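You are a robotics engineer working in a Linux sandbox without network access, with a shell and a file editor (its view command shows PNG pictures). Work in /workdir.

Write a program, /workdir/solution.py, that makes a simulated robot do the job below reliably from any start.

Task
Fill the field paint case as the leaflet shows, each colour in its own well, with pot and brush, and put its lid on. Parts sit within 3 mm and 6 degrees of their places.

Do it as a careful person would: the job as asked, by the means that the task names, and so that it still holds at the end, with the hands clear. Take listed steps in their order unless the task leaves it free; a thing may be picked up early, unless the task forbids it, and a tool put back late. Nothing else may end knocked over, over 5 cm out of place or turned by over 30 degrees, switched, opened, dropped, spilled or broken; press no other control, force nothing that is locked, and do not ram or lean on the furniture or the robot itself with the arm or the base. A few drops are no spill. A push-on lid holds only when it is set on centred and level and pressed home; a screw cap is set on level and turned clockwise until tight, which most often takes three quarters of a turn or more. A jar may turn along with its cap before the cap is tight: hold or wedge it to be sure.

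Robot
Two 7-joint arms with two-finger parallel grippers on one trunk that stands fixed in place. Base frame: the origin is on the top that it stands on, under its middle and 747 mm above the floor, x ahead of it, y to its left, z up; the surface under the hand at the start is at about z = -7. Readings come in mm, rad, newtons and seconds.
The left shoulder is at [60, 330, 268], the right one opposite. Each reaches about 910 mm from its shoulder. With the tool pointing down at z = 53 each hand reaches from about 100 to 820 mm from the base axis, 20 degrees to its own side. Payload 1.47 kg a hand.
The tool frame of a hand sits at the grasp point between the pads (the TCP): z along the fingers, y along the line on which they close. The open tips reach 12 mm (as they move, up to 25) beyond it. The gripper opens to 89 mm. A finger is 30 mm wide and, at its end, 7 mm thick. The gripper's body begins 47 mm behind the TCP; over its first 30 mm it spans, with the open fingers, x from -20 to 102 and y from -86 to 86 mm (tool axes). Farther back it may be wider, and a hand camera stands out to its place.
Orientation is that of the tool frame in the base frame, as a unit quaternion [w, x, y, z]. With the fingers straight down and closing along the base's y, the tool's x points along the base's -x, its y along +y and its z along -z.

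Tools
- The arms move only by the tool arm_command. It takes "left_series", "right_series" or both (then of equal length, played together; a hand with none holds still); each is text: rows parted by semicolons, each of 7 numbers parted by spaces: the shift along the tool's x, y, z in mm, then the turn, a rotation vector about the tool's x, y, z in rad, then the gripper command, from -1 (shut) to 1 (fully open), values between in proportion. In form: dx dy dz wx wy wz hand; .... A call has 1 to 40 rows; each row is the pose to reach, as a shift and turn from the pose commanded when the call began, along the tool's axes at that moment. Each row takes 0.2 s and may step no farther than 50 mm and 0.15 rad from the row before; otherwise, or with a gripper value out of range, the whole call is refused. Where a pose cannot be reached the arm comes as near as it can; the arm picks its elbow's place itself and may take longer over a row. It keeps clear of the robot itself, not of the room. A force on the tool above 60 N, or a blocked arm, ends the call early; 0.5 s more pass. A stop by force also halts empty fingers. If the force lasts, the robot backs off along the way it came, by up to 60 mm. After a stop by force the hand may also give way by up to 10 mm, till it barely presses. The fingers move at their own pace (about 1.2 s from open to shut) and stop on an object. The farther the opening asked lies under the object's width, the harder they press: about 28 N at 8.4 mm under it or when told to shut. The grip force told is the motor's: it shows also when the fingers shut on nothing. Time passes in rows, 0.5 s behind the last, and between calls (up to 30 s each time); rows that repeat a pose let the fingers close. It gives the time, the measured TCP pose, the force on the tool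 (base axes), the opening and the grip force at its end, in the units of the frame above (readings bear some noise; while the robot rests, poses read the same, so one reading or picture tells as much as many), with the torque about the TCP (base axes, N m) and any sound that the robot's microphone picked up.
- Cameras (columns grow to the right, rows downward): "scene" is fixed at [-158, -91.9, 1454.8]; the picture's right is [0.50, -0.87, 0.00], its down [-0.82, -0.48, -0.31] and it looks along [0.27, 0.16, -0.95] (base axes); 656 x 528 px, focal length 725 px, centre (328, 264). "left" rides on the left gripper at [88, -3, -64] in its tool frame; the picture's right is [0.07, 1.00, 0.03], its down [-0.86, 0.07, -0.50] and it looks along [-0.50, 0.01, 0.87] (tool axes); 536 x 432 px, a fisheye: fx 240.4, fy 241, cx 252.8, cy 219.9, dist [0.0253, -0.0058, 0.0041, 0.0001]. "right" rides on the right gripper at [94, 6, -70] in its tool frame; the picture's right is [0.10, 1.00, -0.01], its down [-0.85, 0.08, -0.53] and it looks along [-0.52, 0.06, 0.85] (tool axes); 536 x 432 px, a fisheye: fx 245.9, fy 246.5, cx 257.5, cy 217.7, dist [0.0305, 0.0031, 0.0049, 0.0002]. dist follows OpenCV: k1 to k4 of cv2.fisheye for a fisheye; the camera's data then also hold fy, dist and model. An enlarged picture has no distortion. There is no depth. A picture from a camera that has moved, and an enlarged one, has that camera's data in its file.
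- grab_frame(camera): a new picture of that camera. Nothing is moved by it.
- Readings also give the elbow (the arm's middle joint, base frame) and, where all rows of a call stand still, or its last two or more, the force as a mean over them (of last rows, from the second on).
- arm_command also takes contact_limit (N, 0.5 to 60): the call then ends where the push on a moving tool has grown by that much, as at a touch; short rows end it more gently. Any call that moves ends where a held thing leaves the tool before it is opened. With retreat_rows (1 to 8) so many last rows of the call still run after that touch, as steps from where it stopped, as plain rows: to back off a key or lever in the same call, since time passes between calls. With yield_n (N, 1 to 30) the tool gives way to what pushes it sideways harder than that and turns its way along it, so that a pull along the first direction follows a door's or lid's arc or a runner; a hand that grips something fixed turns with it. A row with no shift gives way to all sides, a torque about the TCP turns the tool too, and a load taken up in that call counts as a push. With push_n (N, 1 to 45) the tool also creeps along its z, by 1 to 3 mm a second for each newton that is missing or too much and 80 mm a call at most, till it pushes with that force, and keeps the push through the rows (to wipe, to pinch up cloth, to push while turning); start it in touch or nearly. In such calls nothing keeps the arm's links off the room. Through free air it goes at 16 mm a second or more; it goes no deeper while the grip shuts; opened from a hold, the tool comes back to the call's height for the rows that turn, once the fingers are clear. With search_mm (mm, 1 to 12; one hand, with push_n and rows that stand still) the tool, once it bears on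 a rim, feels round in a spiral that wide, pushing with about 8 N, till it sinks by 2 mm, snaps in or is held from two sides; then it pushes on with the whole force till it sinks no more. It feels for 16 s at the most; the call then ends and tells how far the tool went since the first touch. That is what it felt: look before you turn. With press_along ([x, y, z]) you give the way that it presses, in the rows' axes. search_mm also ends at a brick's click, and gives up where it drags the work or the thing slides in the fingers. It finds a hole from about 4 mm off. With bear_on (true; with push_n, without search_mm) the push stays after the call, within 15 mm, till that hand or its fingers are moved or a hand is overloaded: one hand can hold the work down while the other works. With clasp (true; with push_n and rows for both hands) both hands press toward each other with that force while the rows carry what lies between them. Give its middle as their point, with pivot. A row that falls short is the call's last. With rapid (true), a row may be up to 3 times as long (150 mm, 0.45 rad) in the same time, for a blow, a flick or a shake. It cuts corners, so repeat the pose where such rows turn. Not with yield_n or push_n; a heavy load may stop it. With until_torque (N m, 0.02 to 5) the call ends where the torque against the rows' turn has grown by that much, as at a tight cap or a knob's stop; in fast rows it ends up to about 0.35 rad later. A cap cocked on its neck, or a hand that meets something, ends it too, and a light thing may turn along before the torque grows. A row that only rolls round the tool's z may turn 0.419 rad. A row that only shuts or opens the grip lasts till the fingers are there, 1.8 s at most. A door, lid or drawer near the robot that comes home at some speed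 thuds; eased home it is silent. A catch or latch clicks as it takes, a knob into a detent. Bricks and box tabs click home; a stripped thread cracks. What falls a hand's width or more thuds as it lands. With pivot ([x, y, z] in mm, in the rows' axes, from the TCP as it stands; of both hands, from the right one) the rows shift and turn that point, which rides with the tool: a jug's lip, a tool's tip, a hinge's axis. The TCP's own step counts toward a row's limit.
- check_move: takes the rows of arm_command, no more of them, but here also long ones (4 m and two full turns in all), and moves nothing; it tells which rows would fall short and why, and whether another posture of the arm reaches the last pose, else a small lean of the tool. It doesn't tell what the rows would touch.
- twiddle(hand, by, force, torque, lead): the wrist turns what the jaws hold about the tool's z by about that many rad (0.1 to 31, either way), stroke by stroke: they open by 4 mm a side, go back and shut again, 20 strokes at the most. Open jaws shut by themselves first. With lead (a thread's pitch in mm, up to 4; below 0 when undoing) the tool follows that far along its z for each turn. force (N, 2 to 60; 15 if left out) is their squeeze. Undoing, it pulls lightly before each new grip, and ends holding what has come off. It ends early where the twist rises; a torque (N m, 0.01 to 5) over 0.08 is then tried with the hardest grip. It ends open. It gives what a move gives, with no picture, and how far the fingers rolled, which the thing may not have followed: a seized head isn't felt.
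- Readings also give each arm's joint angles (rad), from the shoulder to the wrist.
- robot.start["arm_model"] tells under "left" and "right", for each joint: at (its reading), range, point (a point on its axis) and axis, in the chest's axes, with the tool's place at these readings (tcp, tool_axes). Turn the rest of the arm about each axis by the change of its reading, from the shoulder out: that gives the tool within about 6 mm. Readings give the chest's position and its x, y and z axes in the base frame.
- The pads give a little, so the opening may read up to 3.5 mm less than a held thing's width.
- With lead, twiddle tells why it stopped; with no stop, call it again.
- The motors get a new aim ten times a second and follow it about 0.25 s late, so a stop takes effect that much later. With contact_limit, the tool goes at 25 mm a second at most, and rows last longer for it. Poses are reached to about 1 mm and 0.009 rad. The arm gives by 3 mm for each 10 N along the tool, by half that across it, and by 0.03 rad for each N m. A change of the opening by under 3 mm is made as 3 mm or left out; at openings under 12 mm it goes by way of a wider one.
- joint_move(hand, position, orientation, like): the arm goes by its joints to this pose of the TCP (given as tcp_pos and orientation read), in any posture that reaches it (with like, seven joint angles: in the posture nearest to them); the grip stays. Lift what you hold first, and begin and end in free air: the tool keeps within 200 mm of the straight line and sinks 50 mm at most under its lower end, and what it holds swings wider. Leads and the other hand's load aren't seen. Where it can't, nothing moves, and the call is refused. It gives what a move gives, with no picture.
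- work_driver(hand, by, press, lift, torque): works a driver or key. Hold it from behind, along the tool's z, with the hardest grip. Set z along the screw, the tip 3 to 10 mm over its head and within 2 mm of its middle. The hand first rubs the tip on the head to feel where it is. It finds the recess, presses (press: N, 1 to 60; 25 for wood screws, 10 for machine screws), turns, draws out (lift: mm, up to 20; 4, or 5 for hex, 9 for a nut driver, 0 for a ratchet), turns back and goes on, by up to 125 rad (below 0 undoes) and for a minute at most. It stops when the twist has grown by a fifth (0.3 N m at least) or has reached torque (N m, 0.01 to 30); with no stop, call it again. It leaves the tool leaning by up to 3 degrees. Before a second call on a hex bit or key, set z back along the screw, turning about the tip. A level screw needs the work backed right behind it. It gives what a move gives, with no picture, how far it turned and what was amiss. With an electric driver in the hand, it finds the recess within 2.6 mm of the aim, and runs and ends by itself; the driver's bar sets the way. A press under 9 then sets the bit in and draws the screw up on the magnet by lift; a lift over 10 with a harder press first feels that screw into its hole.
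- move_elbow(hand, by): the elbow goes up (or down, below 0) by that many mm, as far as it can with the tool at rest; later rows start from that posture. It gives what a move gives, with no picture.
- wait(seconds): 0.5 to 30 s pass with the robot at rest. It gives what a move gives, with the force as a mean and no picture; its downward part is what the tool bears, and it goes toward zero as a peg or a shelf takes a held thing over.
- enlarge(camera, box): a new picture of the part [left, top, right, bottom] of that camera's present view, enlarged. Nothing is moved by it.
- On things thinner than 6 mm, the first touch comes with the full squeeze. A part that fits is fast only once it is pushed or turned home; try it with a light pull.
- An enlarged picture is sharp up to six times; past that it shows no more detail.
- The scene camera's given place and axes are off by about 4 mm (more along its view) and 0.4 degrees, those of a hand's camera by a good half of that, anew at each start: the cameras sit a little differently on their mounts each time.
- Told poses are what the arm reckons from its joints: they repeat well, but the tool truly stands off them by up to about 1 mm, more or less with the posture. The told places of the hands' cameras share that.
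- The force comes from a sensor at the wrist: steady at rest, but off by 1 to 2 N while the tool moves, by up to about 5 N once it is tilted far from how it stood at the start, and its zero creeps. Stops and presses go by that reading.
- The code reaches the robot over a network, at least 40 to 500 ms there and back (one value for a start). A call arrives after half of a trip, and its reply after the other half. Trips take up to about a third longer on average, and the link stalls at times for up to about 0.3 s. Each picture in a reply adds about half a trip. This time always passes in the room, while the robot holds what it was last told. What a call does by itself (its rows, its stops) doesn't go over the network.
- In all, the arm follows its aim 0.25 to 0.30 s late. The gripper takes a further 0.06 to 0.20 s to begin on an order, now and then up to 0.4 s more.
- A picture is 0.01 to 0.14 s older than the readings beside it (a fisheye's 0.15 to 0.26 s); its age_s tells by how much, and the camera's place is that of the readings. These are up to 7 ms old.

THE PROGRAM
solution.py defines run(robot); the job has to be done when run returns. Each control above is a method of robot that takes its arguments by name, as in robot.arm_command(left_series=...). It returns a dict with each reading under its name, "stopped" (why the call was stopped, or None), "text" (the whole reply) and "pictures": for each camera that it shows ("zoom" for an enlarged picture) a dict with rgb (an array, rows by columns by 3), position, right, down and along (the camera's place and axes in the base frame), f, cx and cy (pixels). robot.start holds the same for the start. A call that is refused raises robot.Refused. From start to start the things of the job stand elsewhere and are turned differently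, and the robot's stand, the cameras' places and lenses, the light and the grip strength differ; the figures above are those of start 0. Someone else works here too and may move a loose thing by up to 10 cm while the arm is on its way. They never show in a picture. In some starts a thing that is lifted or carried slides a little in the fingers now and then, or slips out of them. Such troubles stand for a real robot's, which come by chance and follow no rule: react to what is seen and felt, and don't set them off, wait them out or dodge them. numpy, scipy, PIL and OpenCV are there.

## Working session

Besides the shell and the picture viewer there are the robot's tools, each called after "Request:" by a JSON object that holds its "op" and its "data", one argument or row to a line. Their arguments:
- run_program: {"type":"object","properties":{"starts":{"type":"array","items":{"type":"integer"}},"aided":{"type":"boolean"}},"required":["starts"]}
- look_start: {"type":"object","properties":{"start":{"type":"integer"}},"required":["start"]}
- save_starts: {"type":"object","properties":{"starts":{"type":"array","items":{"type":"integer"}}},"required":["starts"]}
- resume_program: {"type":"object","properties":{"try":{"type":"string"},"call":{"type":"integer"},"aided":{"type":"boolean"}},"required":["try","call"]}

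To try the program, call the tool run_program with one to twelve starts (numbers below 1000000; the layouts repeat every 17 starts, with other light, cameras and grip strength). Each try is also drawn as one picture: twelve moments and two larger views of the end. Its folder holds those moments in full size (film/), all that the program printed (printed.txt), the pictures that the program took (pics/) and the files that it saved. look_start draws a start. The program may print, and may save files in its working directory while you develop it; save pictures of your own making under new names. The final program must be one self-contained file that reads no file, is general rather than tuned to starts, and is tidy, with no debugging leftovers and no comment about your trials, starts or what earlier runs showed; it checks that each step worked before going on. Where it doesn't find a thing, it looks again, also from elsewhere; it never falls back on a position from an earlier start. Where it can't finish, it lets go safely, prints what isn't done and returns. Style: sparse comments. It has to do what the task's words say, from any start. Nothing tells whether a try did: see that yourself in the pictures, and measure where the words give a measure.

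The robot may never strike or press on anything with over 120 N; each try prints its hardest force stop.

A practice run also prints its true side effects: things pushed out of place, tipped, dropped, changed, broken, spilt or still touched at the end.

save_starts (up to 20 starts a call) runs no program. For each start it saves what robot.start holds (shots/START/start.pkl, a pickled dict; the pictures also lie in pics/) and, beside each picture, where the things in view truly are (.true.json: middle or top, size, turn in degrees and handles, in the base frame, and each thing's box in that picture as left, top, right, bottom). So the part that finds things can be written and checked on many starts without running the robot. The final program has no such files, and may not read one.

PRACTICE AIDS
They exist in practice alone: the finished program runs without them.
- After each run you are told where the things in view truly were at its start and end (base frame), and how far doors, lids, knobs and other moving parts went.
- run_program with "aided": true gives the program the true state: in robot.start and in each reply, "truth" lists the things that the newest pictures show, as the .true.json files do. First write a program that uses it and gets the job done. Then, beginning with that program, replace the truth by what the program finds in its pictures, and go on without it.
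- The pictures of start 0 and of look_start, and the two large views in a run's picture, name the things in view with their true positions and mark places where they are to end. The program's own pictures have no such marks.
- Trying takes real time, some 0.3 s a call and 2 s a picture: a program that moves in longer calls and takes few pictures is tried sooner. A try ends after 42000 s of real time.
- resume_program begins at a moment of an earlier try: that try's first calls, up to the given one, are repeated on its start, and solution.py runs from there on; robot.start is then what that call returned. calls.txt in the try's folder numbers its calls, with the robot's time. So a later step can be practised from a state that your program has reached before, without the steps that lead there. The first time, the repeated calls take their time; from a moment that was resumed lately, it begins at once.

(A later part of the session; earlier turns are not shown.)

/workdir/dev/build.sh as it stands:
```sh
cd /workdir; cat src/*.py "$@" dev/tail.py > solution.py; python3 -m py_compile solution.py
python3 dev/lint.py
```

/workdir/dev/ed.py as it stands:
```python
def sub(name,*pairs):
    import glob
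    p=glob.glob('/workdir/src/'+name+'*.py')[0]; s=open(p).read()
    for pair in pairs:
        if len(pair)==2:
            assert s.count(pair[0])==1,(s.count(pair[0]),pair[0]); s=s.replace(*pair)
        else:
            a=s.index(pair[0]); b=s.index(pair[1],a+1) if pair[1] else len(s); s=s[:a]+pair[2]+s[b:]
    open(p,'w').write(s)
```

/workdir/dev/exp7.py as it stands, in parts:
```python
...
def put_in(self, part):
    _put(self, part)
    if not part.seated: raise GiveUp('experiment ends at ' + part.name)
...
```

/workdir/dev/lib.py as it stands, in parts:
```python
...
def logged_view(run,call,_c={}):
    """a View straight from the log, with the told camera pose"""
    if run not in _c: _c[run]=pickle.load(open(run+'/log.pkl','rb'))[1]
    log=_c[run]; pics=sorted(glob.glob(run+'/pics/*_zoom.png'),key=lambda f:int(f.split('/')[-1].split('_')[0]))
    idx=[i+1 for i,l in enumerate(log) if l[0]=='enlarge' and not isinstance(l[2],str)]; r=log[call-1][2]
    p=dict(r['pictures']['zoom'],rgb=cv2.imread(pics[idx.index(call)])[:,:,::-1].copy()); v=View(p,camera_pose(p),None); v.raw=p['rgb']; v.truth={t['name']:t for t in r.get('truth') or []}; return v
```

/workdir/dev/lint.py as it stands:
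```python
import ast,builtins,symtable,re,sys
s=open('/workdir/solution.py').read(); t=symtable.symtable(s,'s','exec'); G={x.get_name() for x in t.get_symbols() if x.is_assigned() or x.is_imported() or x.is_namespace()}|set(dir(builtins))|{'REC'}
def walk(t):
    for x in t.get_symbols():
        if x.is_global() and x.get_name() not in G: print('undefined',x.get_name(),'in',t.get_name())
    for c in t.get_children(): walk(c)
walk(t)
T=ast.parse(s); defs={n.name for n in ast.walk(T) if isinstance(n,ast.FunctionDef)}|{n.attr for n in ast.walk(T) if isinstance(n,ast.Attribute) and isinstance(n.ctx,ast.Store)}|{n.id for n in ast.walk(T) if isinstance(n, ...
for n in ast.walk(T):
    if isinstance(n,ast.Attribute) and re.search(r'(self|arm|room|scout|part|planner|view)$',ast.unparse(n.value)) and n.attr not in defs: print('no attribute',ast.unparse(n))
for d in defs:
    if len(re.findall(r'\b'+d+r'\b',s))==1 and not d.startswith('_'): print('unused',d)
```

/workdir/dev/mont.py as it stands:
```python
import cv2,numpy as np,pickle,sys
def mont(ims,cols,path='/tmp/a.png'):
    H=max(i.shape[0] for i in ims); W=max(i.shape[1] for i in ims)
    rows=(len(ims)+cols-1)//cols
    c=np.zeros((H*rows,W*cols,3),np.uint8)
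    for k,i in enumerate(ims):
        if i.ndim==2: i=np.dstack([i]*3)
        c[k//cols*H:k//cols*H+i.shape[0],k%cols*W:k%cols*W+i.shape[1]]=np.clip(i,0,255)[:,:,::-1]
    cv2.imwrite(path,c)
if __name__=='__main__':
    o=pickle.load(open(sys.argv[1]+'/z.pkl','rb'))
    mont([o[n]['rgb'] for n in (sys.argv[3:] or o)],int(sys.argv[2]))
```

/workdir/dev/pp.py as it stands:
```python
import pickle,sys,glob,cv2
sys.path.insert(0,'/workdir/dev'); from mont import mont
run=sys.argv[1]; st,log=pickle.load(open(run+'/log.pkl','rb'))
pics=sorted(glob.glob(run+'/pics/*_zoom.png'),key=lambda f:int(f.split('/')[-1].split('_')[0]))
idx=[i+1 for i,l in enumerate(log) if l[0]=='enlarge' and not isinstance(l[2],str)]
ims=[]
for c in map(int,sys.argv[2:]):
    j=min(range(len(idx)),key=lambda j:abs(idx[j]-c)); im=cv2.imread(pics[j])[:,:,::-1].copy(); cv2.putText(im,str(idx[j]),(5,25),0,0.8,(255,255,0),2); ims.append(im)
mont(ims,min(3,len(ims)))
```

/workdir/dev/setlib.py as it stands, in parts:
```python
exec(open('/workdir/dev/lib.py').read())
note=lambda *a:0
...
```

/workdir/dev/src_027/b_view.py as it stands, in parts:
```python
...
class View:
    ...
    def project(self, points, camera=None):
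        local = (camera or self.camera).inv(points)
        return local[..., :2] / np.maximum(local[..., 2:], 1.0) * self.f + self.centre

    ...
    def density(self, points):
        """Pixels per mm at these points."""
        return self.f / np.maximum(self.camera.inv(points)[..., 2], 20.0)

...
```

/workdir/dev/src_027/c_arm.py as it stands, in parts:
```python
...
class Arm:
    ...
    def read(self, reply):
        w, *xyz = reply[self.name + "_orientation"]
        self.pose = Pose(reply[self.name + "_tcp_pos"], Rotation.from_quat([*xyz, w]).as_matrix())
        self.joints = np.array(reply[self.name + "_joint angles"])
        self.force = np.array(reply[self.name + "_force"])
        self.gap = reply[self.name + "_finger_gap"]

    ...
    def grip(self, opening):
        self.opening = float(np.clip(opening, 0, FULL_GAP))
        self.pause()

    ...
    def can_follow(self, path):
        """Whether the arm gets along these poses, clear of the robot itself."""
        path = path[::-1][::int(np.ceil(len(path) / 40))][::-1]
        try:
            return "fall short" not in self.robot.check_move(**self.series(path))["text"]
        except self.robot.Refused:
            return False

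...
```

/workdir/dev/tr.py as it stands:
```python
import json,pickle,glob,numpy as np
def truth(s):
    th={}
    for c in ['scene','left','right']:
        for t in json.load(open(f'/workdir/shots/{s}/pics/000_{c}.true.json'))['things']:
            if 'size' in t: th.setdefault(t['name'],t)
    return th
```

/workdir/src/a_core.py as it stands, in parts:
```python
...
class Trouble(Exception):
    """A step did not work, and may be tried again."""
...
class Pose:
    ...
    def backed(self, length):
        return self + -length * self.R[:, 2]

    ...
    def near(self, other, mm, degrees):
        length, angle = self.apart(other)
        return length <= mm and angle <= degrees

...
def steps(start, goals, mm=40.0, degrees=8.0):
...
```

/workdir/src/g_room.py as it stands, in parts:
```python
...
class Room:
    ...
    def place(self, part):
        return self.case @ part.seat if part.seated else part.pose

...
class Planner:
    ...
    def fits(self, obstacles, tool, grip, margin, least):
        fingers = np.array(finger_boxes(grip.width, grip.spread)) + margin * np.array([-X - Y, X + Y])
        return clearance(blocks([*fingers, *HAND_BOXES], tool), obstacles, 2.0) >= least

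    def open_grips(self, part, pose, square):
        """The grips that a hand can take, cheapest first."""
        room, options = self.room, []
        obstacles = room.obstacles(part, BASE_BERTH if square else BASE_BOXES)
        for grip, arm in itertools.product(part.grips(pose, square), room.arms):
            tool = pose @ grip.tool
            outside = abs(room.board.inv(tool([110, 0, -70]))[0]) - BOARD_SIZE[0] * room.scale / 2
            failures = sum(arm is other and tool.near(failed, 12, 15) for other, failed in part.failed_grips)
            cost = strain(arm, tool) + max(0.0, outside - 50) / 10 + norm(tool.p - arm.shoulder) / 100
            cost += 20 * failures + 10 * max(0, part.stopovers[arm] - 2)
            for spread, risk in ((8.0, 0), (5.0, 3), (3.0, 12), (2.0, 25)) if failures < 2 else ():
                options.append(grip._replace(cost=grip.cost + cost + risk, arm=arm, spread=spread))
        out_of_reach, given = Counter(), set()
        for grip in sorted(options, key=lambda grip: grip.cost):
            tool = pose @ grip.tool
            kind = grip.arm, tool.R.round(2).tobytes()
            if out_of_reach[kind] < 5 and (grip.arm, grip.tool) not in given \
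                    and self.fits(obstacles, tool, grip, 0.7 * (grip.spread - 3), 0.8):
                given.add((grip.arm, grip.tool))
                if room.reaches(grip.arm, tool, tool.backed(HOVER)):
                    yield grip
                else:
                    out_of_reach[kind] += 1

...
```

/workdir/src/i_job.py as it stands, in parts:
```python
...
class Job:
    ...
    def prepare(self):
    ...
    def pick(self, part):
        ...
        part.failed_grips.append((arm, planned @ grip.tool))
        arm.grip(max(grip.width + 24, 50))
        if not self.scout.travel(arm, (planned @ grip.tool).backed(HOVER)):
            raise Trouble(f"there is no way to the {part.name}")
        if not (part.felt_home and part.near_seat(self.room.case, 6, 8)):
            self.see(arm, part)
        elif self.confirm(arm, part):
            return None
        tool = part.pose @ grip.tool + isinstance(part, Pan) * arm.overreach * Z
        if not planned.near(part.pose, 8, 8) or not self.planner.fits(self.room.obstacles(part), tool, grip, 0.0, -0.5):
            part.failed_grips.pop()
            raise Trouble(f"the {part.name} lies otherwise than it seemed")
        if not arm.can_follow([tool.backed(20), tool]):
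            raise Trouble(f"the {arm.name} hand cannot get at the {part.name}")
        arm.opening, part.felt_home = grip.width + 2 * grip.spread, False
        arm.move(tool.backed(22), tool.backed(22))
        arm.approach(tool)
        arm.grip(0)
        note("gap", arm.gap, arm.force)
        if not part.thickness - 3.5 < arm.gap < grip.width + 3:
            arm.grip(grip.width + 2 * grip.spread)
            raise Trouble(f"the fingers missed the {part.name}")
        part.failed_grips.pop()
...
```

Request:
{"op": "run_program", "data": {
  "starts": [3,5,8,12],
  "aided": true
}}

```text
start 3: the program ran to its end; ended at 1037 s after 914 calls; force stops 0; side effects: none; picture: runs/029_start3/film.png
truly, at the start (base frame, mm): large yellow paint pan middle [233.0, -176.0, 10.0], turned -52.0 degrees; large orange paint pan middle [299.0, 305.0, 10.0], turned 5.0 degrees; large red paint pan middle [109.0, 70.0, 0.0], turned 79.0 degrees; large pink paint pan middle [206.0, 263.0, 10.0], turned -130.0 degrees; large purple paint pan middle [115.0, -179.0, 0.0], turned 153.0 degrees; large blue paint pan middle [250.0, 332.0, 10.0], turned 104.0 degrees; large teal paint pan middle [225.0, 183.0, 10.0], turned -78.0 degrees; large green paint pan middle [230.0, -300.0, 0.0], turned 165.0 degrees; large beige paint pan middle [299.0, -181.0, 10.0], turned 10.0 degrees; large brown paint pan middle [169.0, 366.0, 0.0], turned 101.0 degrees; large grey paint pan middle [159.0, 30.0, 0.0], turned 7.0 degrees; large black paint pan middle [376.0, -329.0, 10.0], turned 121.0 degrees; steel water pot middle [354.0, 240.0, 14.0], turned 51.0 degrees; red travel brush middle [402.0, 131.0, 16.0], turned -80.0 degrees; paint case lid middle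 [476.0, -249.0, 19.0], turned -80.0 degrees; teal t-shirt middle [283.0, 577.0, 24.0], its own corners (two of the hem, then the upper outer ends) [[202.0, 584.0, -5.0], [277.0, 547.0, -2.0], [286.0, 491.0, -5.0], [213.0, 655.0, -5.0]], the middle of its top edge [384.0, 570.0, 3.0], 18% lying open
truly, at the end (base frame, mm): large yellow paint pan middle [312.0, 109.0, 15.0], turned -80.0 degrees; large orange paint pan middle [317.0, 82.0, 15.0], turned -80.0 degrees; large red paint pan middle [322.0, 56.0, 15.0], turned -80.0 degrees; large pink paint pan middle [327.0, 29.0, 15.0], turned -80.0 degrees; large purple paint pan middle [332.0, 2.0, 15.0], turned -80.0 degrees; large blue paint pan middle [337.0, -23.0, 15.0], turned 100.0 degrees; large teal paint pan middle [263.0, 99.0, 15.0], turned -79.0 degrees; large green paint pan middle [268.0, 73.0, 15.0], turned -80.0 degrees; large beige paint pan middle [272.0, 47.0, 15.0], turned 100.0 degrees; large brown paint pan middle [322.0, 470.0, 0.0], turned 112.0 degrees; large grey paint pan middle [159.0, 30.0, 0.0], turned 7.0 degrees; large black paint pan middle [376.0, -329.0, 10.0], turned 121.0 degrees; steel water pot middle [354.0, 240.0, 14.0], turned 51.0 degrees; red travel brush middle [402.0, 131.0, 16.0], turned -80.0 degrees; paint case lid middle [476.0, -249.0, 19.0], turned -80.0 degrees; teal t-shirt middle [283.0, 577.0, 24.0], its own corners (two of the hem, then the upper outer ends) [[202.0, 584.0, -5.0], [277.0, 548.0, -1.0], [286.0, 491.0, -5.0], [213.0, 655.0, -5.0]], the middle of its top edge [383.0, 570.0, 3.0], 18% lying open
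Leaving the pan 10 for now: the pan 10 is nowhere to be seen
Stopping: experiment ends at pan 10
Not done. Not in place: pan 10, pan 11, pan 12, brush, pot, lid
real 1080 s, cpu 67 s, 277 MB

start 5: the program ran to its end; ended at 804 s after 754 calls; force stops 0; side effects: none; picture: runs/029_start5/film.png
truly, at the start (base frame, mm): large yellow paint pan middle [252.0, 404.0, 12.0], turned -152.0 degrees; large orange paint pan middle [285.0, 318.0, 12.0], turned -67.0 degrees; large red paint pan middle [105.0, 200.0, 1.0], turned 67.0 degrees; large pink paint pan middle [186.0, -107.0, 1.0], turned 164.0 degrees; large purple paint pan middle [336.0, 311.0, 12.0], turned -150.0 degrees; large blue paint pan middle [150.0, 277.0, 7.0], turned 124.0 degrees; large teal paint pan middle [306.0, -273.0, 12.0], turned 41.0 degrees; large green paint pan middle [200.0, -165.0, 6.0], turned 135.0 degrees; large beige paint pan middle [173.0, -5.0, 1.0], turned 162.0 degrees; large brown paint pan middle [184.0, 354.0, 12.0], turned -149.0 degrees; large grey paint pan middle [324.0, -131.0, 12.0], turned -111.0 degrees; large black paint pan middle [324.0, -176.0, 12.0], turned -98.0 degrees; steel water pot middle [375.0, 410.0, 16.0], turned 26.0 degrees; red travel brush middle [416.0, 223.0, 15.0], turned 110.0 degrees; paint case lid middle [471.0, -207.0, 21.0], turned 101.0 degrees; teal t-shirt middle [313.0, 656.0, 24.0], its own corners (two of the hem, then the upper outer ends) [[234.0, 668.0, -4.0], [306.0, 627.0, -1.0], [311.0, 570.0, -5.0], [248.0, 738.0, -5.0]], the middle of its top edge [414.0, 643.0, 3.0], 18% lying open
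truly, at the end (base frame, mm): large yellow paint pan middle [312.0, 195.0, 17.0], turned 98.0 degrees; large orange paint pan middle [315.0, 167.0, 17.0], turned -83.0 degrees; large red paint pan middle [319.0, 139.0, 17.0], turned 98.0 degrees; large pink paint pan middle [323.0, 111.0, 17.0], turned -82.0 degrees; large purple paint pan middle [394.0, 196.0, 12.0], turned 101.0 degrees; large blue paint pan middle [149.0, 278.0, 7.0], turned 124.0 degrees; large teal paint pan middle [306.0, -273.0, 12.0], turned 41.0 degrees; large green paint pan middle [197.0, -165.0, 1.0], turned 136.0 degrees; large beige paint pan middle [173.0, -5.0, 1.0], turned 162.0 degrees; large brown paint pan middle [184.0, 354.0, 12.0], turned -149.0 degrees; large grey paint pan middle [324.0, -131.0, 12.0], turned -111.0 degrees; large black paint pan middle [324.0, -176.0, 12.0], turned -98.0 degrees; steel water pot middle [375.0, 410.0, 16.0], turned 26.0 degrees; red travel brush middle [417.0, 221.0, 14.0], turned 110.0 degrees; paint case lid middle [471.0, -207.0, 21.0], turned 101.0 degrees; teal t-shirt middle [313.0, 656.0, 24.0], its own corners (two of the hem, then the upper outer ends) [[234.0, 668.0, -4.0], [306.0, 627.0, -1.0], [311.0, 570.0, -5.0], [248.0, 738.0, -5.0]], the middle of its top edge [414.0, 643.0, 3.0], 18% lying open
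Stopping: experiment ends at pan 5
Not done. Not in place: pan 5, pan 6, pan 7, pan 8, pan 9, pan 10, pan 11, pan 12, brush, pot, lid
real 751 s, cpu 66 s, 291 MB

start 8: the program ran to its end; ended at 2230 s after 1748 calls; force stops 0; side effects: none; picture: runs/029_start8/film.png
truly, at the start (base frame, mm): large yellow paint pan middle [169.0, 200.0, 1.0], turned 5.0 degrees; large orange paint pan middle [207.0, 142.0, 1.0], turned -131.0 degrees; large red paint pan middle [448.0, 385.0, 11.0], turned 105.0 degrees; large pink paint pan middle [309.0, 310.0, 11.0], turned 75.0 degrees; large purple paint pan middle [179.0, 13.0, 1.0], turned 177.0 degrees; large blue paint pan middle [394.0, 353.0, 11.0], turned -106.0 degrees; large teal paint pan middle [210.0, -182.0, 11.0], turned -95.0 degrees; large green paint pan middle [85.0, -21.0, 1.0], turned -162.0 degrees; large beige paint pan middle [135.0, -31.0, 1.0], turned -154.0 degrees; large brown paint pan middle [212.0, -280.0, 11.0], turned -110.0 degrees; large grey paint pan middle [302.0, 258.0, 11.0], turned 1.0 degrees; large black paint pan middle [207.0, 316.0, 1.0], turned 122.0 degrees; steel water pot middle [496.0, 349.0, 15.0], turned 107.0 degrees; red travel brush middle [471.0, 148.0, 16.0], turned 77.0 degrees; paint case lid middle [377.0, -257.0, 20.0], turned 78.0 degrees; paint work board middle [374.0, 28.0, 5.0], turned -103.0 degrees
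truly, at the end (base frame, mm): large yellow paint pan middle [381.0, 163.0, 16.0], turned 76.0 degrees; large orange paint pan middle [375.0, 137.0, 16.0], turned -103.0 degrees; large red paint pan middle [368.0, 111.0, 16.0], turned 77.0 degrees; large pink paint pan middle [363.0, 85.0, 16.0], turned -103.0 degrees; large purple paint pan middle [357.0, 59.0, 16.0], turned -103.0 degrees; large blue paint pan middle [350.0, 33.0, 16.0], turned 77.0 degrees; large teal paint pan middle [331.0, 174.0, 16.0], turned 77.0 degrees; large green paint pan middle [326.0, 149.0, 16.0], turned -103.0 degrees; large beige paint pan middle [319.0, 123.0, 16.0], turned -103.0 degrees; large brown paint pan middle [314.0, 97.0, 16.0], turned -103.0 degrees; large grey paint pan middle [307.0, 71.0, 16.0], turned 77.0 degrees; large black paint pan middle [301.0, 45.0, 16.0], turned -103.0 degrees; steel water pot middle [411.0, 62.0, 25.0], turned 66.0 degrees; red travel brush middle [276.0, 118.0, 15.0], turned -103.0 degrees; paint case lid middle [377.0, -257.0, 20.0], turned 78.0 degrees; folded teal t-shirt middle [297.0, 776.0, 26.0], turned -102.0 degrees
Leaving the pot for now: the pot is nowhere to be seen
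Stopping: experiment ends at pot
Not done. Not in place: pot, lid
real 1970 s, cpu 124 s, 280 MB

start 12: the program ran to its end; ended at 394 s after 413 calls; force stops 0; side effects: none; picture: runs/029_start12/film.png
truly, at the start (base frame, mm): large yellow paint pan middle [304.0, -396.0, 7.0], turned -125.0 degrees; large orange paint pan middle [187.0, -324.0, -4.0], turned -153.0 degrees; large red paint pan middle [319.0, 166.0, 7.0], turned -106.0 degrees; large pink paint pan middle [166.0, 269.0, 7.0], turned 140.0 degrees; large purple paint pan middle [257.0, -340.0, 7.0], turned 121.0 degrees; large blue paint pan middle [104.0, 58.0, -4.0], turned -11.0 degrees; large teal paint pan middle [273.0, -280.0, 7.0], turned 44.0 degrees; large green paint pan middle [173.0, 198.0, 7.0], turned 1.0 degrees; large beige paint pan middle [168.0, -146.0, -4.0], turned -175.0 degrees; large brown paint pan middle [275.0, -225.0, 7.0], turned 88.0 degrees; large grey paint pan middle [255.0, 137.0, 7.0], turned 66.0 degrees; large black paint pan middle [294.0, 255.0, 7.0], turned 47.0 degrees; steel water pot middle [389.0, 177.0, 11.0], turned 98.0 degrees; red travel brush middle [388.0, 75.0, 12.0], turned -80.0 degrees; paint case lid middle [439.0, -308.0, 15.0], turned 110.0 degrees; paint work board middle [347.0, -69.0, 1.0], turned -80.0 degrees
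truly, at the end (base frame, mm): large yellow paint pan middle [361.0, -227.0, 17.0], turned -148.0 degrees; large orange paint pan middle [187.0, -324.0, -4.0], turned -153.0 degrees; large red paint pan middle [319.0, 166.0, 7.0], turned -106.0 degrees; large pink paint pan middle [166.0, 269.0, 7.0], turned 140.0 degrees; large purple paint pan middle [257.0, -340.0, 7.0], turned 121.0 degrees; large blue paint pan middle [104.0, 58.0, -4.0], turned -11.0 degrees; large teal paint pan middle [273.0, -280.0, 7.0], turned 44.0 degrees; large green paint pan middle [173.0, 198.0, 7.0], turned 1.0 degrees; large beige paint pan middle [168.0, -146.0, -4.0], turned -175.0 degrees; large brown paint pan middle [275.0, -225.0, 7.0], turned 88.0 degrees; large grey paint pan middle [255.0, 137.0, 7.0], turned 66.0 degrees; large black paint pan middle [294.0, 255.0, 7.0], turned 47.0 degrees; steel water pot middle [389.0, 177.0, 11.0], turned 98.0 degrees; red travel brush middle [388.0, 75.0, 12.0], turned -80.0 degrees; paint case lid middle [439.0, -308.0, 15.0], turned 110.0 degrees; teal t-shirt middle [270.0, 527.0, 21.0], its own corners (two of the hem, then the upper outer ends) [[190.0, 534.0, -8.0], [265.0, 497.0, -5.0], [273.0, 441.0, -8.0], [201.0, 605.0, -8.0]], the middle of its top edge [372.0, 520.0, 0.0], 18% lying open
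Stopping: experiment ends at pan 1
Not done. Not in place: pan 1, pan 2, pan 3, pan 4, pan 5, pan 6, pan 7, pan 8, pan 9, pan 10, pan 11, pan 12, brush, pot, lid
real 349 s, cpu 39 s, 276 MB
```

```bash
cd /workdir && cat > dev/p.sh <<'E'
# p.sh RUN START from to count [pattern]
awk -v a=$3 -v b=$4 '{n=substr($1,2)+0; if(n>=a&&n<=b) print}' /workdir/runs/0$1_start$2/notes.txt | grep -v " case \|forced" | grep "${6:-.}" | sed 's/ t[0-9]* / /; s/  */ /g; s/\(\.[0-9]\)[0-9]\([] ]\)/\1\2/g; s/TROUBLE/T/' | cut -c1-125 | head -$5; echo
E
sh dev/p.sh 29 12 171 500 22; sh dev/p.sh 29 5 330 800 22 "FORCED\|TROUBLE\|grip\|stopover"; sh dev/p.sh 29 3 700 950 14
```

```text
#171 grip pan 1 right 9.9 31.4 8.0 [ 0. 0. -23.4 0. 0. 0. ]
#177 exam pan 1 [ 303.4 -395.9 6.4] 0.8 0.5 [-0.4 0.3 2. 0.1 0.6 0. ]
#181 gap 31.6 [ 0. -0.1 0.7]
#185 FORCED DROP pan 1 [ 387.0 -221.0 89.4]
#194 exam pan 1 [ 358.1 -228.5 9.0] 0.5 87.9 [ 64. 45.6 -2. 81.3 -55.9 -47.3]
#195 exam pan 1 [ 444.2 -310.1 6.8] 0.5 139.2 [ -0.7 11.9 -2.8 -4.1 -44.9 3.2]
#196 exam pan 1 [ 391.7 -354.9 11.4] 0.5 139.3 [-11.3 24.5 54.2 -78.6 31. -43.4]
#197 exam pan 1 [ 432.6 -314.4 6.9] 0.5 139.2 [ -0.8 -0.7 -3.1 -7.9 -45.1 6.2]
#198 exam pan 1 [ 546.1 -182.4 16.3] 0.4 86.6 [-19.3 1.5 35.1 -8.8 -97.5 -5.8]
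#199 exam pan 1 [ 528.4 -162.1 5.9 ] 0.3 172.7 [ -0.9 -3.5 1.1 3.6 -15.9 1.4]
#203 cross pan 1 0.5 0.4 [ 433.8 -307.8 24.9] 141.9 False
#208 CHECK right hand would fall short: row 1 (row 1: joint 2, 7 at its end (1 is at the shoulder); short by 3.0 mm and 0.768
#211 cross pan 1 0.5 0.5 [ 433.7 -309.8 20.1] 143.1 False
#216 exam pan 1 [ 359.6 -228.8 11.3] 0.5 174.7 [ 0.3 -0. 0.9 2. 3.2 -0.7]
#220 cross pan 1 0.5 0.7 [ 360.2 -226.8 16.3] 176.1 True
#222 grip pan 1 right 12.1 31.4 8.0 [ 4.9 0. 25.2 177.3 0. -31.3]
#228 exam pan 1 [ 360.2 -226.8 16.3] 0.7 176.1 [-2. -0.2 -1.2 -0. 0.5 -0. ]
#228 T the pan 1 lies otherwise than it seemed
#235 exam pan 1 [ 362.0 -226.0 17.6] 0.7 176.3 [-1.6 -1.4 -0.1 -0.3 0.3 -0.1]
#237 grip pan 1 right 12.3 31.4 8.0 [ 4.9 0. 25.2 177.3 0. -31.3]
#243 exam pan 1 [ 359.9 -225.7 17.7] 0.7 176.2 [-1.8 -1.1 -0.1 -0.2 0.2 -0. ]
#243 T the pan 1 lies otherwise than it seemed

#331 grip pan 3 right 9.7 33.8 8.0 [ 0. 0. -22.8 0. 0. 0. ]
#363 grip pan 4 right 13.1 33.8 5.0 [ 5. 0. -22.8 -0. -0. -180. ]
#399 grip pan 5 left 6.4 33.8 8.0 [ 0. 0. -22.8 -0. -0. -180. ]
#413 FORCED DROP pan 5 [350.7 175.4 80.2 ]
#430 grip pan 5 left 31.9 21.9 8.0 [ 0. -13.3 24.8 -116.4 116.4 20.5]
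#436 T the pan 5 is not where it was
#454 grip pan 5 left 28.5 21.9 8.0 [ -0. 8. 24.8 -116.4 116.4 20.5]
#460 T the pan 5 lies otherwise than it seemed
#469 grip pan 5 left 28.5 21.9 8.0 [ -0. 8. 24.8 -116.4 116.4 20.5]
#475 T the pan 5 lies otherwise than it seemed
#488 grip pan 5 left 28.5 21.9 8.0 [ -0. 8. 24.8 -116.4 116.4 20.5]
#494 T the pan 5 lies otherwise than it seemed
#503 grip pan 5 left 28.5 21.9 8.0 [ -0. 8. 24.8 -116.4 116.4 20.5]
#509 T the pan 5 is not where it was
#529 grip pan 5 right 30.8 21.9 8.0 [ -0. 9. 24.8 116.4 116.4 -20.5]
#536 T the pan 5 is not where it was
#561 grip pan 5 right 31.3 21.9 8.0 [ 0. -8. 24.8 116.4 116.4 -20.5]
#570 T the pan 5 lies otherwise than it seemed
#586 grip pan 5 right 31.2 21.9 8.0 [ 0. -8. 24.8 116.4 116.4 -20.5]
#595 T the pan 5 lies otherwise than it seemed
#619 grip pan 5 right 31.2 21.9 8.0 [ -0. 8. 24.8 -116.4 116.4 20.5]
#628 T the pan 5 lies otherwise than it seemed

#700 CHECK right hand would fall short: row 1 (row 1: the arm would meet the other arm; short by 39.0 mm and 0.367 rad; no cl
#700 no stand right 31.54
#701 CHECK right hand would fall short: row 1 (row 1: the arm would meet the other arm; short by 119.0 mm and 1.047 rad; no c
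#701 no stand right 32.15
#701 no stand right 34.13
#702 CHECK right hand would fall short: row 1 (row 1: the arm would meet the robot's body; short by 40.0 mm and 0.175 rad; no
#702 no stand right 34.66
#703 CHECK right hand would fall short: row 1 (row 1: the arm would meet the other arm; short by 47.0 mm and 0.419 rad; no cl
#703 no stand right 35.82
#704 CHECK right hand would fall short: row 1 (row 1: the arm would meet the other arm; short by 62.0 mm and 0.279 rad; no cl
#704 no stand right 36.08
#705 CHECK right hand would fall short: row 1 (row 1: the arm would meet the other arm; short by 134.0 mm and 0.593 rad; no c
#705 no stand right 36.10
#711 grip pan 10 left 37.6 21.0 3.0 [ -0. 14.8 -25.6 23.5 -23.5 87.8]
```

```bash
cd /workdir && sh dev/p.sh 29 5 413 478 14 "exam\|cross"; sh dev/p.sh 29 3 711 950 16 "exam\|cross\|FORCED\|TROUB\|held\|stopo"; cat dev/tt.py | head -12; python3 dev/pp.py runs/029_start5 422 428 436 452 460 467
```

```text
#422 exam pan 5 [394.8 195.9 13.1] 0.5 173.7 [-0.3 0.3 -1.5 -0.9 0.4 0.1]
#423 exam pan 5 [276.8 48.8 11.4] 0.3 50.4 [ 0. 0.2 -0.1 0.3 0.7 -0.3]
#424 exam pan 5 [322.0 84.1 12.1] 0.4 4.2 [ 45.2 -28.1 0.5 -115.9 118.7 8.4]
#428 cross pan 5 0.5 0.8 [395.0 196.4 12.4] 178.9 True
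#436 exam pan 5 [394.7 196.5 11.9] 0.5 179.6 [-0.8 -2.5 -0.9 0.1 -1. 0.1]
#444 exam pan 5 [394.7 196.0 12.2] 0.7 178.8 [ 0.1 -0. -0.5 1.7 -1.1 0.1]
#445 exam pan 5 [414.9 221.9 16.5] 0.7 179.5 [ 18.1 17. 21.9 -81.1 96.8 -49. ]
#446 exam pan 5 [325.6 83.5 11.3] 0.3 64.8 [ 16.7 -32.4 -56.9 -13.5 -8. -0.9]
#447 exam pan 5 [371.2 70.6 15.8] 0.4 55.8 [ -13. -10.5 -41.7 -7.8 -44.7 -107.3]
#448 exam pan 5 [336.0 202.0 14.2] 0.5 96.7 [-81.9 19.1 29.4 -72.4 92.8 -71.2]
#452 cross pan 5 0.7 0.7 [394.4 196.1 11.5] 178.6 True
#460 exam pan 5 [395. 197.6 14.3] 0.6 179.1 [ 1.6 -1.2 1.3 0.2 1.3 -180. ]
#467 exam pan 5 [395.0 196.0 11.7 ] 0.6 178.5 [ -0.3 -0.7 -0.7 1.3 -1.8 179.4]
#475 exam pan 5 [394.2 194.2 14.4 ] 0.6 179.0 [ -1.9 -2.6 1.2 0.4 1.4 -179.9]

#717 exam pan 10 [169.2 366.3 0.3] 0.8 0.0 [-0.3 0.7 0.3 -0. 0. -0. ]
#724 held pan 10 0.6 [-0.1 0.2 -0.5 3.2 -0. -0. ] 21.10
#727 FORCED DROP pan 10 [274.7 353.1 114.1]
#736 exam pan 10 [322.5 469.9 6.8] 0.5 140.8 [ 0.4 -0.1 0.6 0.7 -3.5 0. ]
#740 cross pan 10 0.5 0.3 [322.7 470.4 4.0] 141.0 True
#745 exam pan 10 [322.2 465.4 11.3] 0.4 142.1 [ -3.2 -2.5 5.3 18.5 -30.8 -3.3]
#750 exam pan 10 [323.0 469.8 6.9 ] 0.4 141.7 [-0.4 0.2 0.3 -2.5 -2. -1.2]
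#759 exam pan 10 [518.3 124.8 21.4] 0.5 92.8 [ 5.8 -13.8 27.4 9.9 12.2 -84.5]
#760 exam pan 10 [359.3 8.6 10.3] 0.3 168.6 [ -1. -2. 1.5 -1.8 -17. 0.5]
#761 exam pan 10 [355. 35.1 10.0] 0.3 167.7 [-0.7 0.8 0.3 -0.9 -5.9 0.4]
#762 exam pan 10 [276.6 20.5 11.9] 0.3 51.4 [-1.7 5.1 -8.6 2.4 2.4 2.6]
#767 exam pan 10 [221.2 -1.7 10.9] 0.6 25.9 [ 53.3 42. 15.7 154.8 -0.5 15.6]
#768 exam pan 10 [216.2 26.4 10.9] 0.4 168.8 [-1.7 11.6 3.8 3.3 -0.2 1.6]
#769 exam pan 10 [253.2 53.8 18.7] 0.3 8.7 [-16.7 -10.4 -36.8 -65.1 66.8 72.1]
#777 exam pan 10 [ 554.6 -140.2 10.7 ] 0.4 148.1 [-0.4 0.7 -2.3 0.8 4.9 -0.3]
#778 exam pan 10 [222.1 -79.7 15.1] 0.3 94.2 [-0.6 1. -3.3 1.6 23.1 -1.9]

import pickle,sys
st,log=pickle.load(open(sys.argv[1]+'/log.pkl','rb')); a,b=int(sys.argv[2]),int(sys.argv[3])
last={}
for i,(n,k,r) in enumerate(log):
    if isinstance(r,dict):
        for t in r.get('truth') or []:
            if any(w in t['name'] for w in sys.argv[4:]):
                v={x:y for x,y in t.items() if x not in('name','box','boxes','camera')}
                if last.get(t['name'])!=v and a<=i+1<=b: print(i+1,t['name'][6:14],str(v)[:150])
                last[t['name']]=v
```

```bash
cd /workdir && python3 dev/tt.py runs/029_start3 720 800 brown | cut -c1-140; python3 dev/tt.py runs/029_start8 1400 1800 water | tail -2 | cut -c1-140; cat > /tmp/t4.py <<'E'
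exec(open('/workdir/dev/lib.py').read())
ims=[]
for run,name,cs in (('runs/029_start5','large purple paint pan',(428,436,460,467)),('runs/029_start3','large brown paint pan',(736,740,745,750)),('runs/029_start12','large yellow paint pan',(194,220,228,235))):
    for c in cs:
        v=logged_view(run,c); t=np.array(v.truth[name]['centre']); u=v.project(t); r=32*v.density(t); h=130
        M=np.array([[h/r,0,h-u[0]*h/r],[0,h/r,h-u[1]*h/r]]); im=cv2.warpAffine(v.raw,M,(2*h,2*h)); cv2.putText(im,f'#{c}',(2,12),0,0.4,(255,0,0),1); ims.append(im)
mont(ims,4)
E
python3 /tmp/t4.py
```

```text
721 brown pa {'centre': [168.0, 367.0, 0.0], 'size': [21.0, 33.0, 12.0], 'yaw': 101.0, 'tilt': 0, 'foot_top_z': [-6.0, 6.0]}
722 brown pa {'centre': [168.0, 366.0, 34.0], 'size': [21.0, 33.0, 12.0], 'yaw': 101.0, 'tilt': 3, 'foot_top_z': [27.0, 41.0]}
727 brown pa {'centre': [322.0, 470.0, 0.0], 'size': [21.0, 33.0, 12.0], 'yaw': 111.0, 'tilt': 179, 'foot_top_z': [-6.0, 6.0]}
728 brown pa {'centre': [322.0, 470.0, 0.0], 'size': [21.0, 33.0, 12.0], 'yaw': 112.0, 'tilt': 180, 'foot_top_z': [-6.0, 6.0]}
```

View /tmp/a.png

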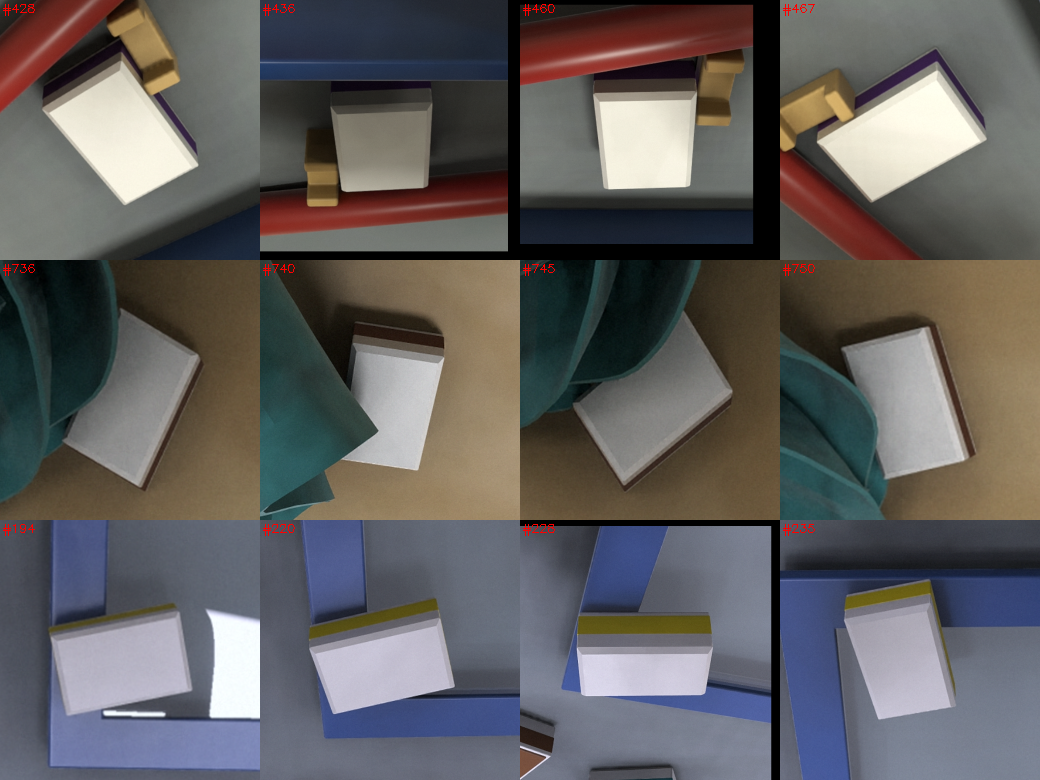

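```bash
cd /workdir && python3 - <<'E'
exec(open('/workdir/dev/ed.py').read())
sub('i',("        tool = part.pose @ grip.tool + isinstance","        arm.opening, part.felt_home",'''        if not planned.near(part.pose, 8, 8):
            part.failed_grips.pop()
            raise Trouble(f"the {part.name} lies otherwise than it seemed")
        tool = self.planner.corrected(part, grip, planned)
        if tool is None or not arm.can_follow([tool.backed(20), tool]):
            raise Trouble(f"the {arm.name} hand cannot get at the {part.name}")
'''))
sub('g',("    def open_grips(self",'''    def corrected(self, part, grip, planned):
        """The tool pose for the part as last seen, yielding toward the planned one where room is short; or None."""
        wanted = part.pose @ grip.tool + isinstance(part, Pan) * grip.arm.overreach * Z
        obstacles = self.room.obstacles(part)
        for tool in [wanted] + steps(wanted, [planned @ grip.tool], 0.5, 1.0):
            if tool.near(wanted, 3.5, 6) and self.fits(obstacles, tool, grip, 0.0, -0.5):
                return tool
        return None

    def open_grips(self'''))
E
grep "FORCED DROP pot" runs/029_start8/notes.txt; python3 dev/tt.py runs/029_start8 1000 1800 water | tail -3 | cut -c1-140
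cat > dev/exp8.py <<'E'

def work(self):
    self.prepare()
    brush, pot, lid = self.room.parts[12:]
    for part in (brush, pot, lid):
        for again in range(3):
            part.dropped = False
            if part.seated: part.pose = self.room.place(part)
            part.seated = part.felt_home = False
            with suppress(GiveUp):
                self.put_in(part)
            if not part.seated: break
Job.work = work
E
sh dev/build.sh dev/exp7.py dev/exp8.py
```

```text
#1104 t1364 FORCED DROP pot [390.47  59.62  77.14]
1101 water po {'centre': [496.0, 349.0, 50.0], 'size': [38.0, 38.0, 20.0], 'yaw': 107.0, 'tilt': 0, 'foot_top_z': [40.0, 60.0]}
1104 water po {'centre': [411.0, 62.0, 25.0], 'size': [38.0, 38.0, 20.0], 'yaw': 66.0, 'tilt': 61, 'foot_top_z': [-1.0, 52.0]}
```

Request:
{"op": "run_program", "data": {
  "starts": [4,6,10,15],
  "aided": true
}}

```text
start 4: the program ran to its end; ended at 772 s after 639 calls; force stops 0; side effects: none; picture: runs/030_start4/film.png
truly, at the start (base frame, mm): large yellow paint pan middle [389.0, 401.0, 0.0], turned 159.0 degrees; large orange paint pan middle [370.0, 269.0, 10.0], turned 69.0 degrees; large red paint pan middle [217.0, 200.0, 0.0], turned 163.0 degrees; large pink paint pan middle [230.0, -280.0, 10.0], turned 127.0 degrees; large purple paint pan middle [60.0, -137.0, 0.0], turned -80.0 degrees; large blue paint pan middle [188.0, 126.0, 0.0], turned -58.0 degrees; large teal paint pan middle [249.0, -357.0, 10.0], turned 13.0 degrees; large green paint pan middle [229.0, -167.0, 10.0], turned -103.0 degrees; large beige paint pan middle [119.0, -155.0, 0.0], turned -150.0 degrees; large brown paint pan middle [298.0, 346.0, 10.0], turned -120.0 degrees; large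 grey paint pan middle [192.0, 24.0, 0.0], turned 75.0 degrees; large black paint pan middle [395.0, 308.0, 10.0], turned 151.0 degrees; steel water pot middle [528.0, 263.0, 14.0], turned -63.0 degrees; red travel brush middle [450.0, 114.0, 15.0], turned 83.0 degrees; paint case lid middle [408.0, -262.0, 19.0], turned 83.0 degrees; paint work board middle [368.0, -13.0, 4.0], turned -97.0 degrees
truly, at the end (base frame, mm): large yellow paint pan middle [389.0, 401.0, 0.0], turned 159.0 degrees; large orange paint pan middle [370.0, 268.0, 10.0], turned 69.0 degrees; large red paint pan middle [217.0, 200.0, 0.0], turned 163.0 degrees; large pink paint pan middle [230.0, -280.0, 10.0], turned 127.0 degrees; large purple paint pan middle [60.0, -137.0, 0.0], turned -80.0 degrees; large blue paint pan middle [188.0, 126.0, 0.0], turned -58.0 degrees; large teal paint pan middle [249.0, -357.0, 10.0], turned 13.0 degrees; large green paint pan middle [229.0, -168.0, 10.0], turned -103.0 degrees; large beige paint pan middle [119.0, -155.0, 0.0], turned -150.0 degrees; large brown paint pan middle [298.0, 346.0, 10.0], turned -120.0 degrees; large grey paint pan middle [192.0, 24.0, 0.0], turned 75.0 degrees; large black paint pan middle [395.0, 308.0, 10.0], turned 151.0 degrees; steel water pot middle [316.0, -58.0, 19.0], turned -138.0 degrees; red travel brush middle [266.0, 63.0, 15.0], turned -97.0 degrees; paint case lid middle [311.0, 27.0, 40.0], turned 83.0 degrees; folded teal t-shirt middle [213.0, 722.0, 25.0], turned -96.0 degrees
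Not done. Not in place: pan 1, pan 2, pan 3, pan 4, pan 5, pan 6, pan 7, pan 8, pan 9, pan 10, pan 11, pan 12
real 815 s, cpu 56 s, 280 MB

start 6: the program ran to its end; ended at 679 s after 608 calls; force stops 0; side effects: none; picture: runs/030_start6/film.png
truly, at the start (base frame, mm): large yellow paint pan middle [266.0, 201.0, 12.0], turned 113.0 degrees; large orange paint pan middle [206.0, -156.0, 12.0], turned 120.0 degrees; large red paint pan middle [149.0, 224.0, 2.0], turned -162.0 degrees; large pink paint pan middle [174.0, -10.0, 2.0], turned 100.0 degrees; large purple paint pan middle [399.0, 300.0, 12.0], turned -177.0 degrees; large blue paint pan middle [191.0, -296.0, 12.0], turned 123.0 degrees; large teal paint pan middle [380.0, 235.0, 12.0], turned 73.0 degrees; large green paint pan middle [117.0, -144.0, 2.0], turned -98.0 degrees; large beige paint pan middle [355.0, 327.0, 12.0], turned 118.0 degrees; large brown paint pan middle [130.0, 141.0, 2.0], turned 81.0 degrees; large grey paint pan middle [158.0, -100.0, 2.0], turned 157.0 degrees; large black paint pan middle [180.0, -251.0, 12.0], turned 76.0 degrees; steel water pot middle [557.0, 233.0, 17.0], turned 74.0 degrees; red travel brush middle [456.0, 96.0, 18.0], turned -100.0 degrees; paint case lid middle [392.0, -293.0, 21.0], turned -99.0 degrees; paint case leaflet middle [636.0, -73.0, 128.0], turned -99.0 degrees
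truly, at the end (base frame, mm): large yellow paint pan middle [266.0, 200.0, 12.0], turned 113.0 degrees; large orange paint pan middle [206.0, -156.0, 12.0], turned 120.0 degrees; large red paint pan middle [149.0, 224.0, 2.0], turned -162.0 degrees; large pink paint pan middle [174.0, -10.0, 2.0], turned 100.0 degrees; large purple paint pan middle [399.0, 300.0, 12.0], turned -177.0 degrees; large blue paint pan middle [191.0, -296.0, 12.0], turned 123.0 degrees; large teal paint pan middle [380.0, 235.0, 12.0], turned 73.0 degrees; large green paint pan middle [117.0, -144.0, 2.0], turned -98.0 degrees; large beige paint pan middle [355.0, 327.0, 12.0], turned 118.0 degrees; large brown paint pan middle [130.0, 141.0, 2.0], turned 81.0 degrees; large grey paint pan middle [158.0, -100.0, 2.0], turned 157.0 degrees; large black paint pan middle [181.0, -251.0, 12.0], turned 76.0 degrees; steel water pot middle [305.0, -73.0, 21.0], turned 41.0 degrees; red travel brush middle [259.0, 56.0, 17.0], turned -100.0 degrees; paint case lid middle [304.0, 15.0, 43.0], turned -100.0 degrees; folded teal t-shirt middle [247.0, 711.0, 27.0], turned -99.0 degrees
Not done. Not in place: pan 1, pan 2, pan 3, pan 4, pan 5, pan 6, pan 7, pan 8, pan 9, pan 10, pan 11, pan 12
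real 722 s, cpu 41 s, 285 MB

start 10: the program ran to its end; ended at 739 s after 623 calls; force stops 0; side effects: none; picture: runs/030_start10/film.png
truly, at the start (base frame, mm): large yellow paint pan middle [271.0, -120.0, 15.0], turned -58.0 degrees; large orange paint pan middle [168.0, 7.0, 10.0], turned 39.0 degrees; large red paint pan middle [452.0, 368.0, 15.0], turned 148.0 degrees; large pink paint pan middle [223.0, -92.0, 15.0], turned -116.0 degrees; large purple paint pan middle [196.0, -221.0, 15.0], turned -177.0 degrees; large blue paint pan middle [202.0, -27.0, 15.0], turned -138.0 degrees; large teal paint pan middle [165.0, 261.0, 4.0], turned -125.0 degrees; large green paint pan middle [72.0, -48.0, 4.0], turned -45.0 degrees; large beige paint pan middle [466.0, 444.0, 15.0], turned 121.0 degrees; large brown paint pan middle [404.0, 469.0, 15.0], turned 74.0 degrees; large grey paint pan middle [303.0, 490.0, 15.0], turned 20.0 degrees; large black paint pan middle [210.0, 328.0, 4.0], turned -84.0 degrees; steel water pot middle [529.0, 362.0, 19.0], turned -61.0 degrees; red travel brush middle [464.0, 207.0, 21.0], turned -102.0 degrees; paint case lid middle [388.0, -183.0, 24.0], turned 78.0 degrees; paint case leaflet middle [633.0, 26.0, 131.0], turned -102.0 degrees
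truly, at the end (base frame, mm): large yellow paint pan middle [271.0, -120.0, 15.0], turned -58.0 degrees; large orange paint pan middle [161.0, 4.0, 4.0], turned 43.0 degrees; large red paint pan middle [452.0, 368.0, 15.0], turned 148.0 degrees; large pink paint pan middle [223.0, -92.0, 15.0], turned -116.0 degrees; large purple paint pan middle [196.0, -221.0, 15.0], turned -177.0 degrees; large blue paint pan middle [202.0, -27.0, 15.0], turned -138.0 degrees; large teal paint pan middle [165.0, 261.0, 4.0], turned -125.0 degrees; large green paint pan middle [72.0, -48.0, 4.0], turned -45.0 degrees; large beige paint pan middle [466.0, 443.0, 15.0], turned 121.0 degrees; large brown paint pan middle [404.0, 468.0, 15.0], turned 74.0 degrees; large grey paint pan middle [303.0, 490.0, 15.0], turned 20.0 degrees; large black paint pan middle [210.0, 328.0, 4.0], turned -84.0 degrees; steel water pot middle [306.0, 38.0, 24.0], turned 165.0 degrees; red travel brush middle [262.0, 169.0, 20.0], turned -101.0 degrees; paint case lid middle [307.0, 128.0, 46.0], turned 79.0 degrees; folded teal t-shirt middle [272.0, 827.0, 29.0], turned -101.0 degrees
Not done. Not in place: pan 1, pan 2, pan 3, pan 4, pan 5, pan 6, pan 7, pan 8, pan 9, pan 10, pan 11, pan 12
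real 750 s, cpu 45 s, 275 MB

start 15: the program ran to its end; ended at 879 s after 696 calls; force stops 0; side effects: none; picture: runs/030_start15/film.png
truly, at the start (base frame, mm): large yellow paint pan middle [287.0, 334.0, 13.0], turned -17.0 degrees; large orange paint pan middle [238.0, -257.0, 13.0], turned 31.0 degrees; large red paint pan middle [327.0, 306.0, 13.0], turned 49.0 degrees; large pink paint pan middle [119.0, -210.0, 2.0], turned -6.0 degrees; large purple paint pan middle [304.0, -327.0, 13.0], turned -42.0 degrees; large blue paint pan middle [59.0, 83.0, 2.0], turned 153.0 degrees; large teal paint pan middle [284.0, 253.0, 13.0], turned -44.0 degrees; large green paint pan middle [169.0, -304.0, 2.0], turned -112.0 degrees; large beige paint pan middle [184.0, 314.0, 13.0], turned 22.0 degrees; large brown paint pan middle [244.0, -353.0, 13.0], turned 142.0 degrees; large grey paint pan middle [226.0, -214.0, 13.0], turned -52.0 degrees; large black paint pan middle [234.0, 366.0, 8.0], turned -169.0 degrees; steel water pot middle [358.0, 240.0, 17.0], turned 61.0 degrees; red travel brush middle [401.0, 110.0, 18.0], turned 94.0 degrees; paint case lid middle [440.0, -300.0, 22.0], turned 93.0 degrees; paint work board middle [343.0, -39.0, 7.0], turned -86.0 degrees
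truly, at the end (base frame, mm): large yellow paint pan middle [287.0, 334.0, 13.0], turned -17.0 degrees; large orange paint pan middle [238.0, -257.0, 13.0], turned 31.0 degrees; large red paint pan middle [327.0, 306.0, 13.0], turned 49.0 degrees; large pink paint pan middle [119.0, -210.0, 2.0], turned -6.0 degrees; large purple paint pan middle [304.0, -327.0, 13.0], turned -42.0 degrees; large blue paint pan middle [59.0, 83.0, 2.0], turned 153.0 degrees; large teal paint pan middle [284.0, 253.0, 13.0], turned -43.0 degrees; large green paint pan middle [169.0, -304.0, 2.0], turned -112.0 degrees; large beige paint pan middle [184.0, 314.0, 13.0], turned 22.0 degrees; large brown paint pan middle [244.0, -353.0, 13.0], turned 142.0 degrees; large grey paint pan middle [226.0, -214.0, 13.0], turned -52.0 degrees; large black paint pan middle [234.0, 366.0, 8.0], turned -168.0 degrees; steel water pot middle [401.0, 33.0, 17.0], turned 166.0 degrees; red travel brush middle [218.0, 20.0, 18.0], turned -86.0 degrees; paint case lid middle [272.0, -7.0, 44.0], turned 94.0 degrees; teal t-shirt middle [326.0, 561.0, 26.0], its own corners (two of the hem, then the upper outer ends) [[247.0, 576.0, -2.0], [317.0, 532.0, 1.0], [320.0, 475.0, -3.0], [264.0, 646.0, -3.0]], the middle of its top edge [425.0, 544.0, 5.0], 18% lying open
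Leaving the pot for now: the pot is nowhere to be seen
Not done. Not in place: pan 1, pan 2, pan 3, pan 4, pan 5, pan 6, pan 7, pan 8, pan 9, pan 10, pan 11, pan 12, pot
real 812 s, cpu 51 s, 294 MB
```

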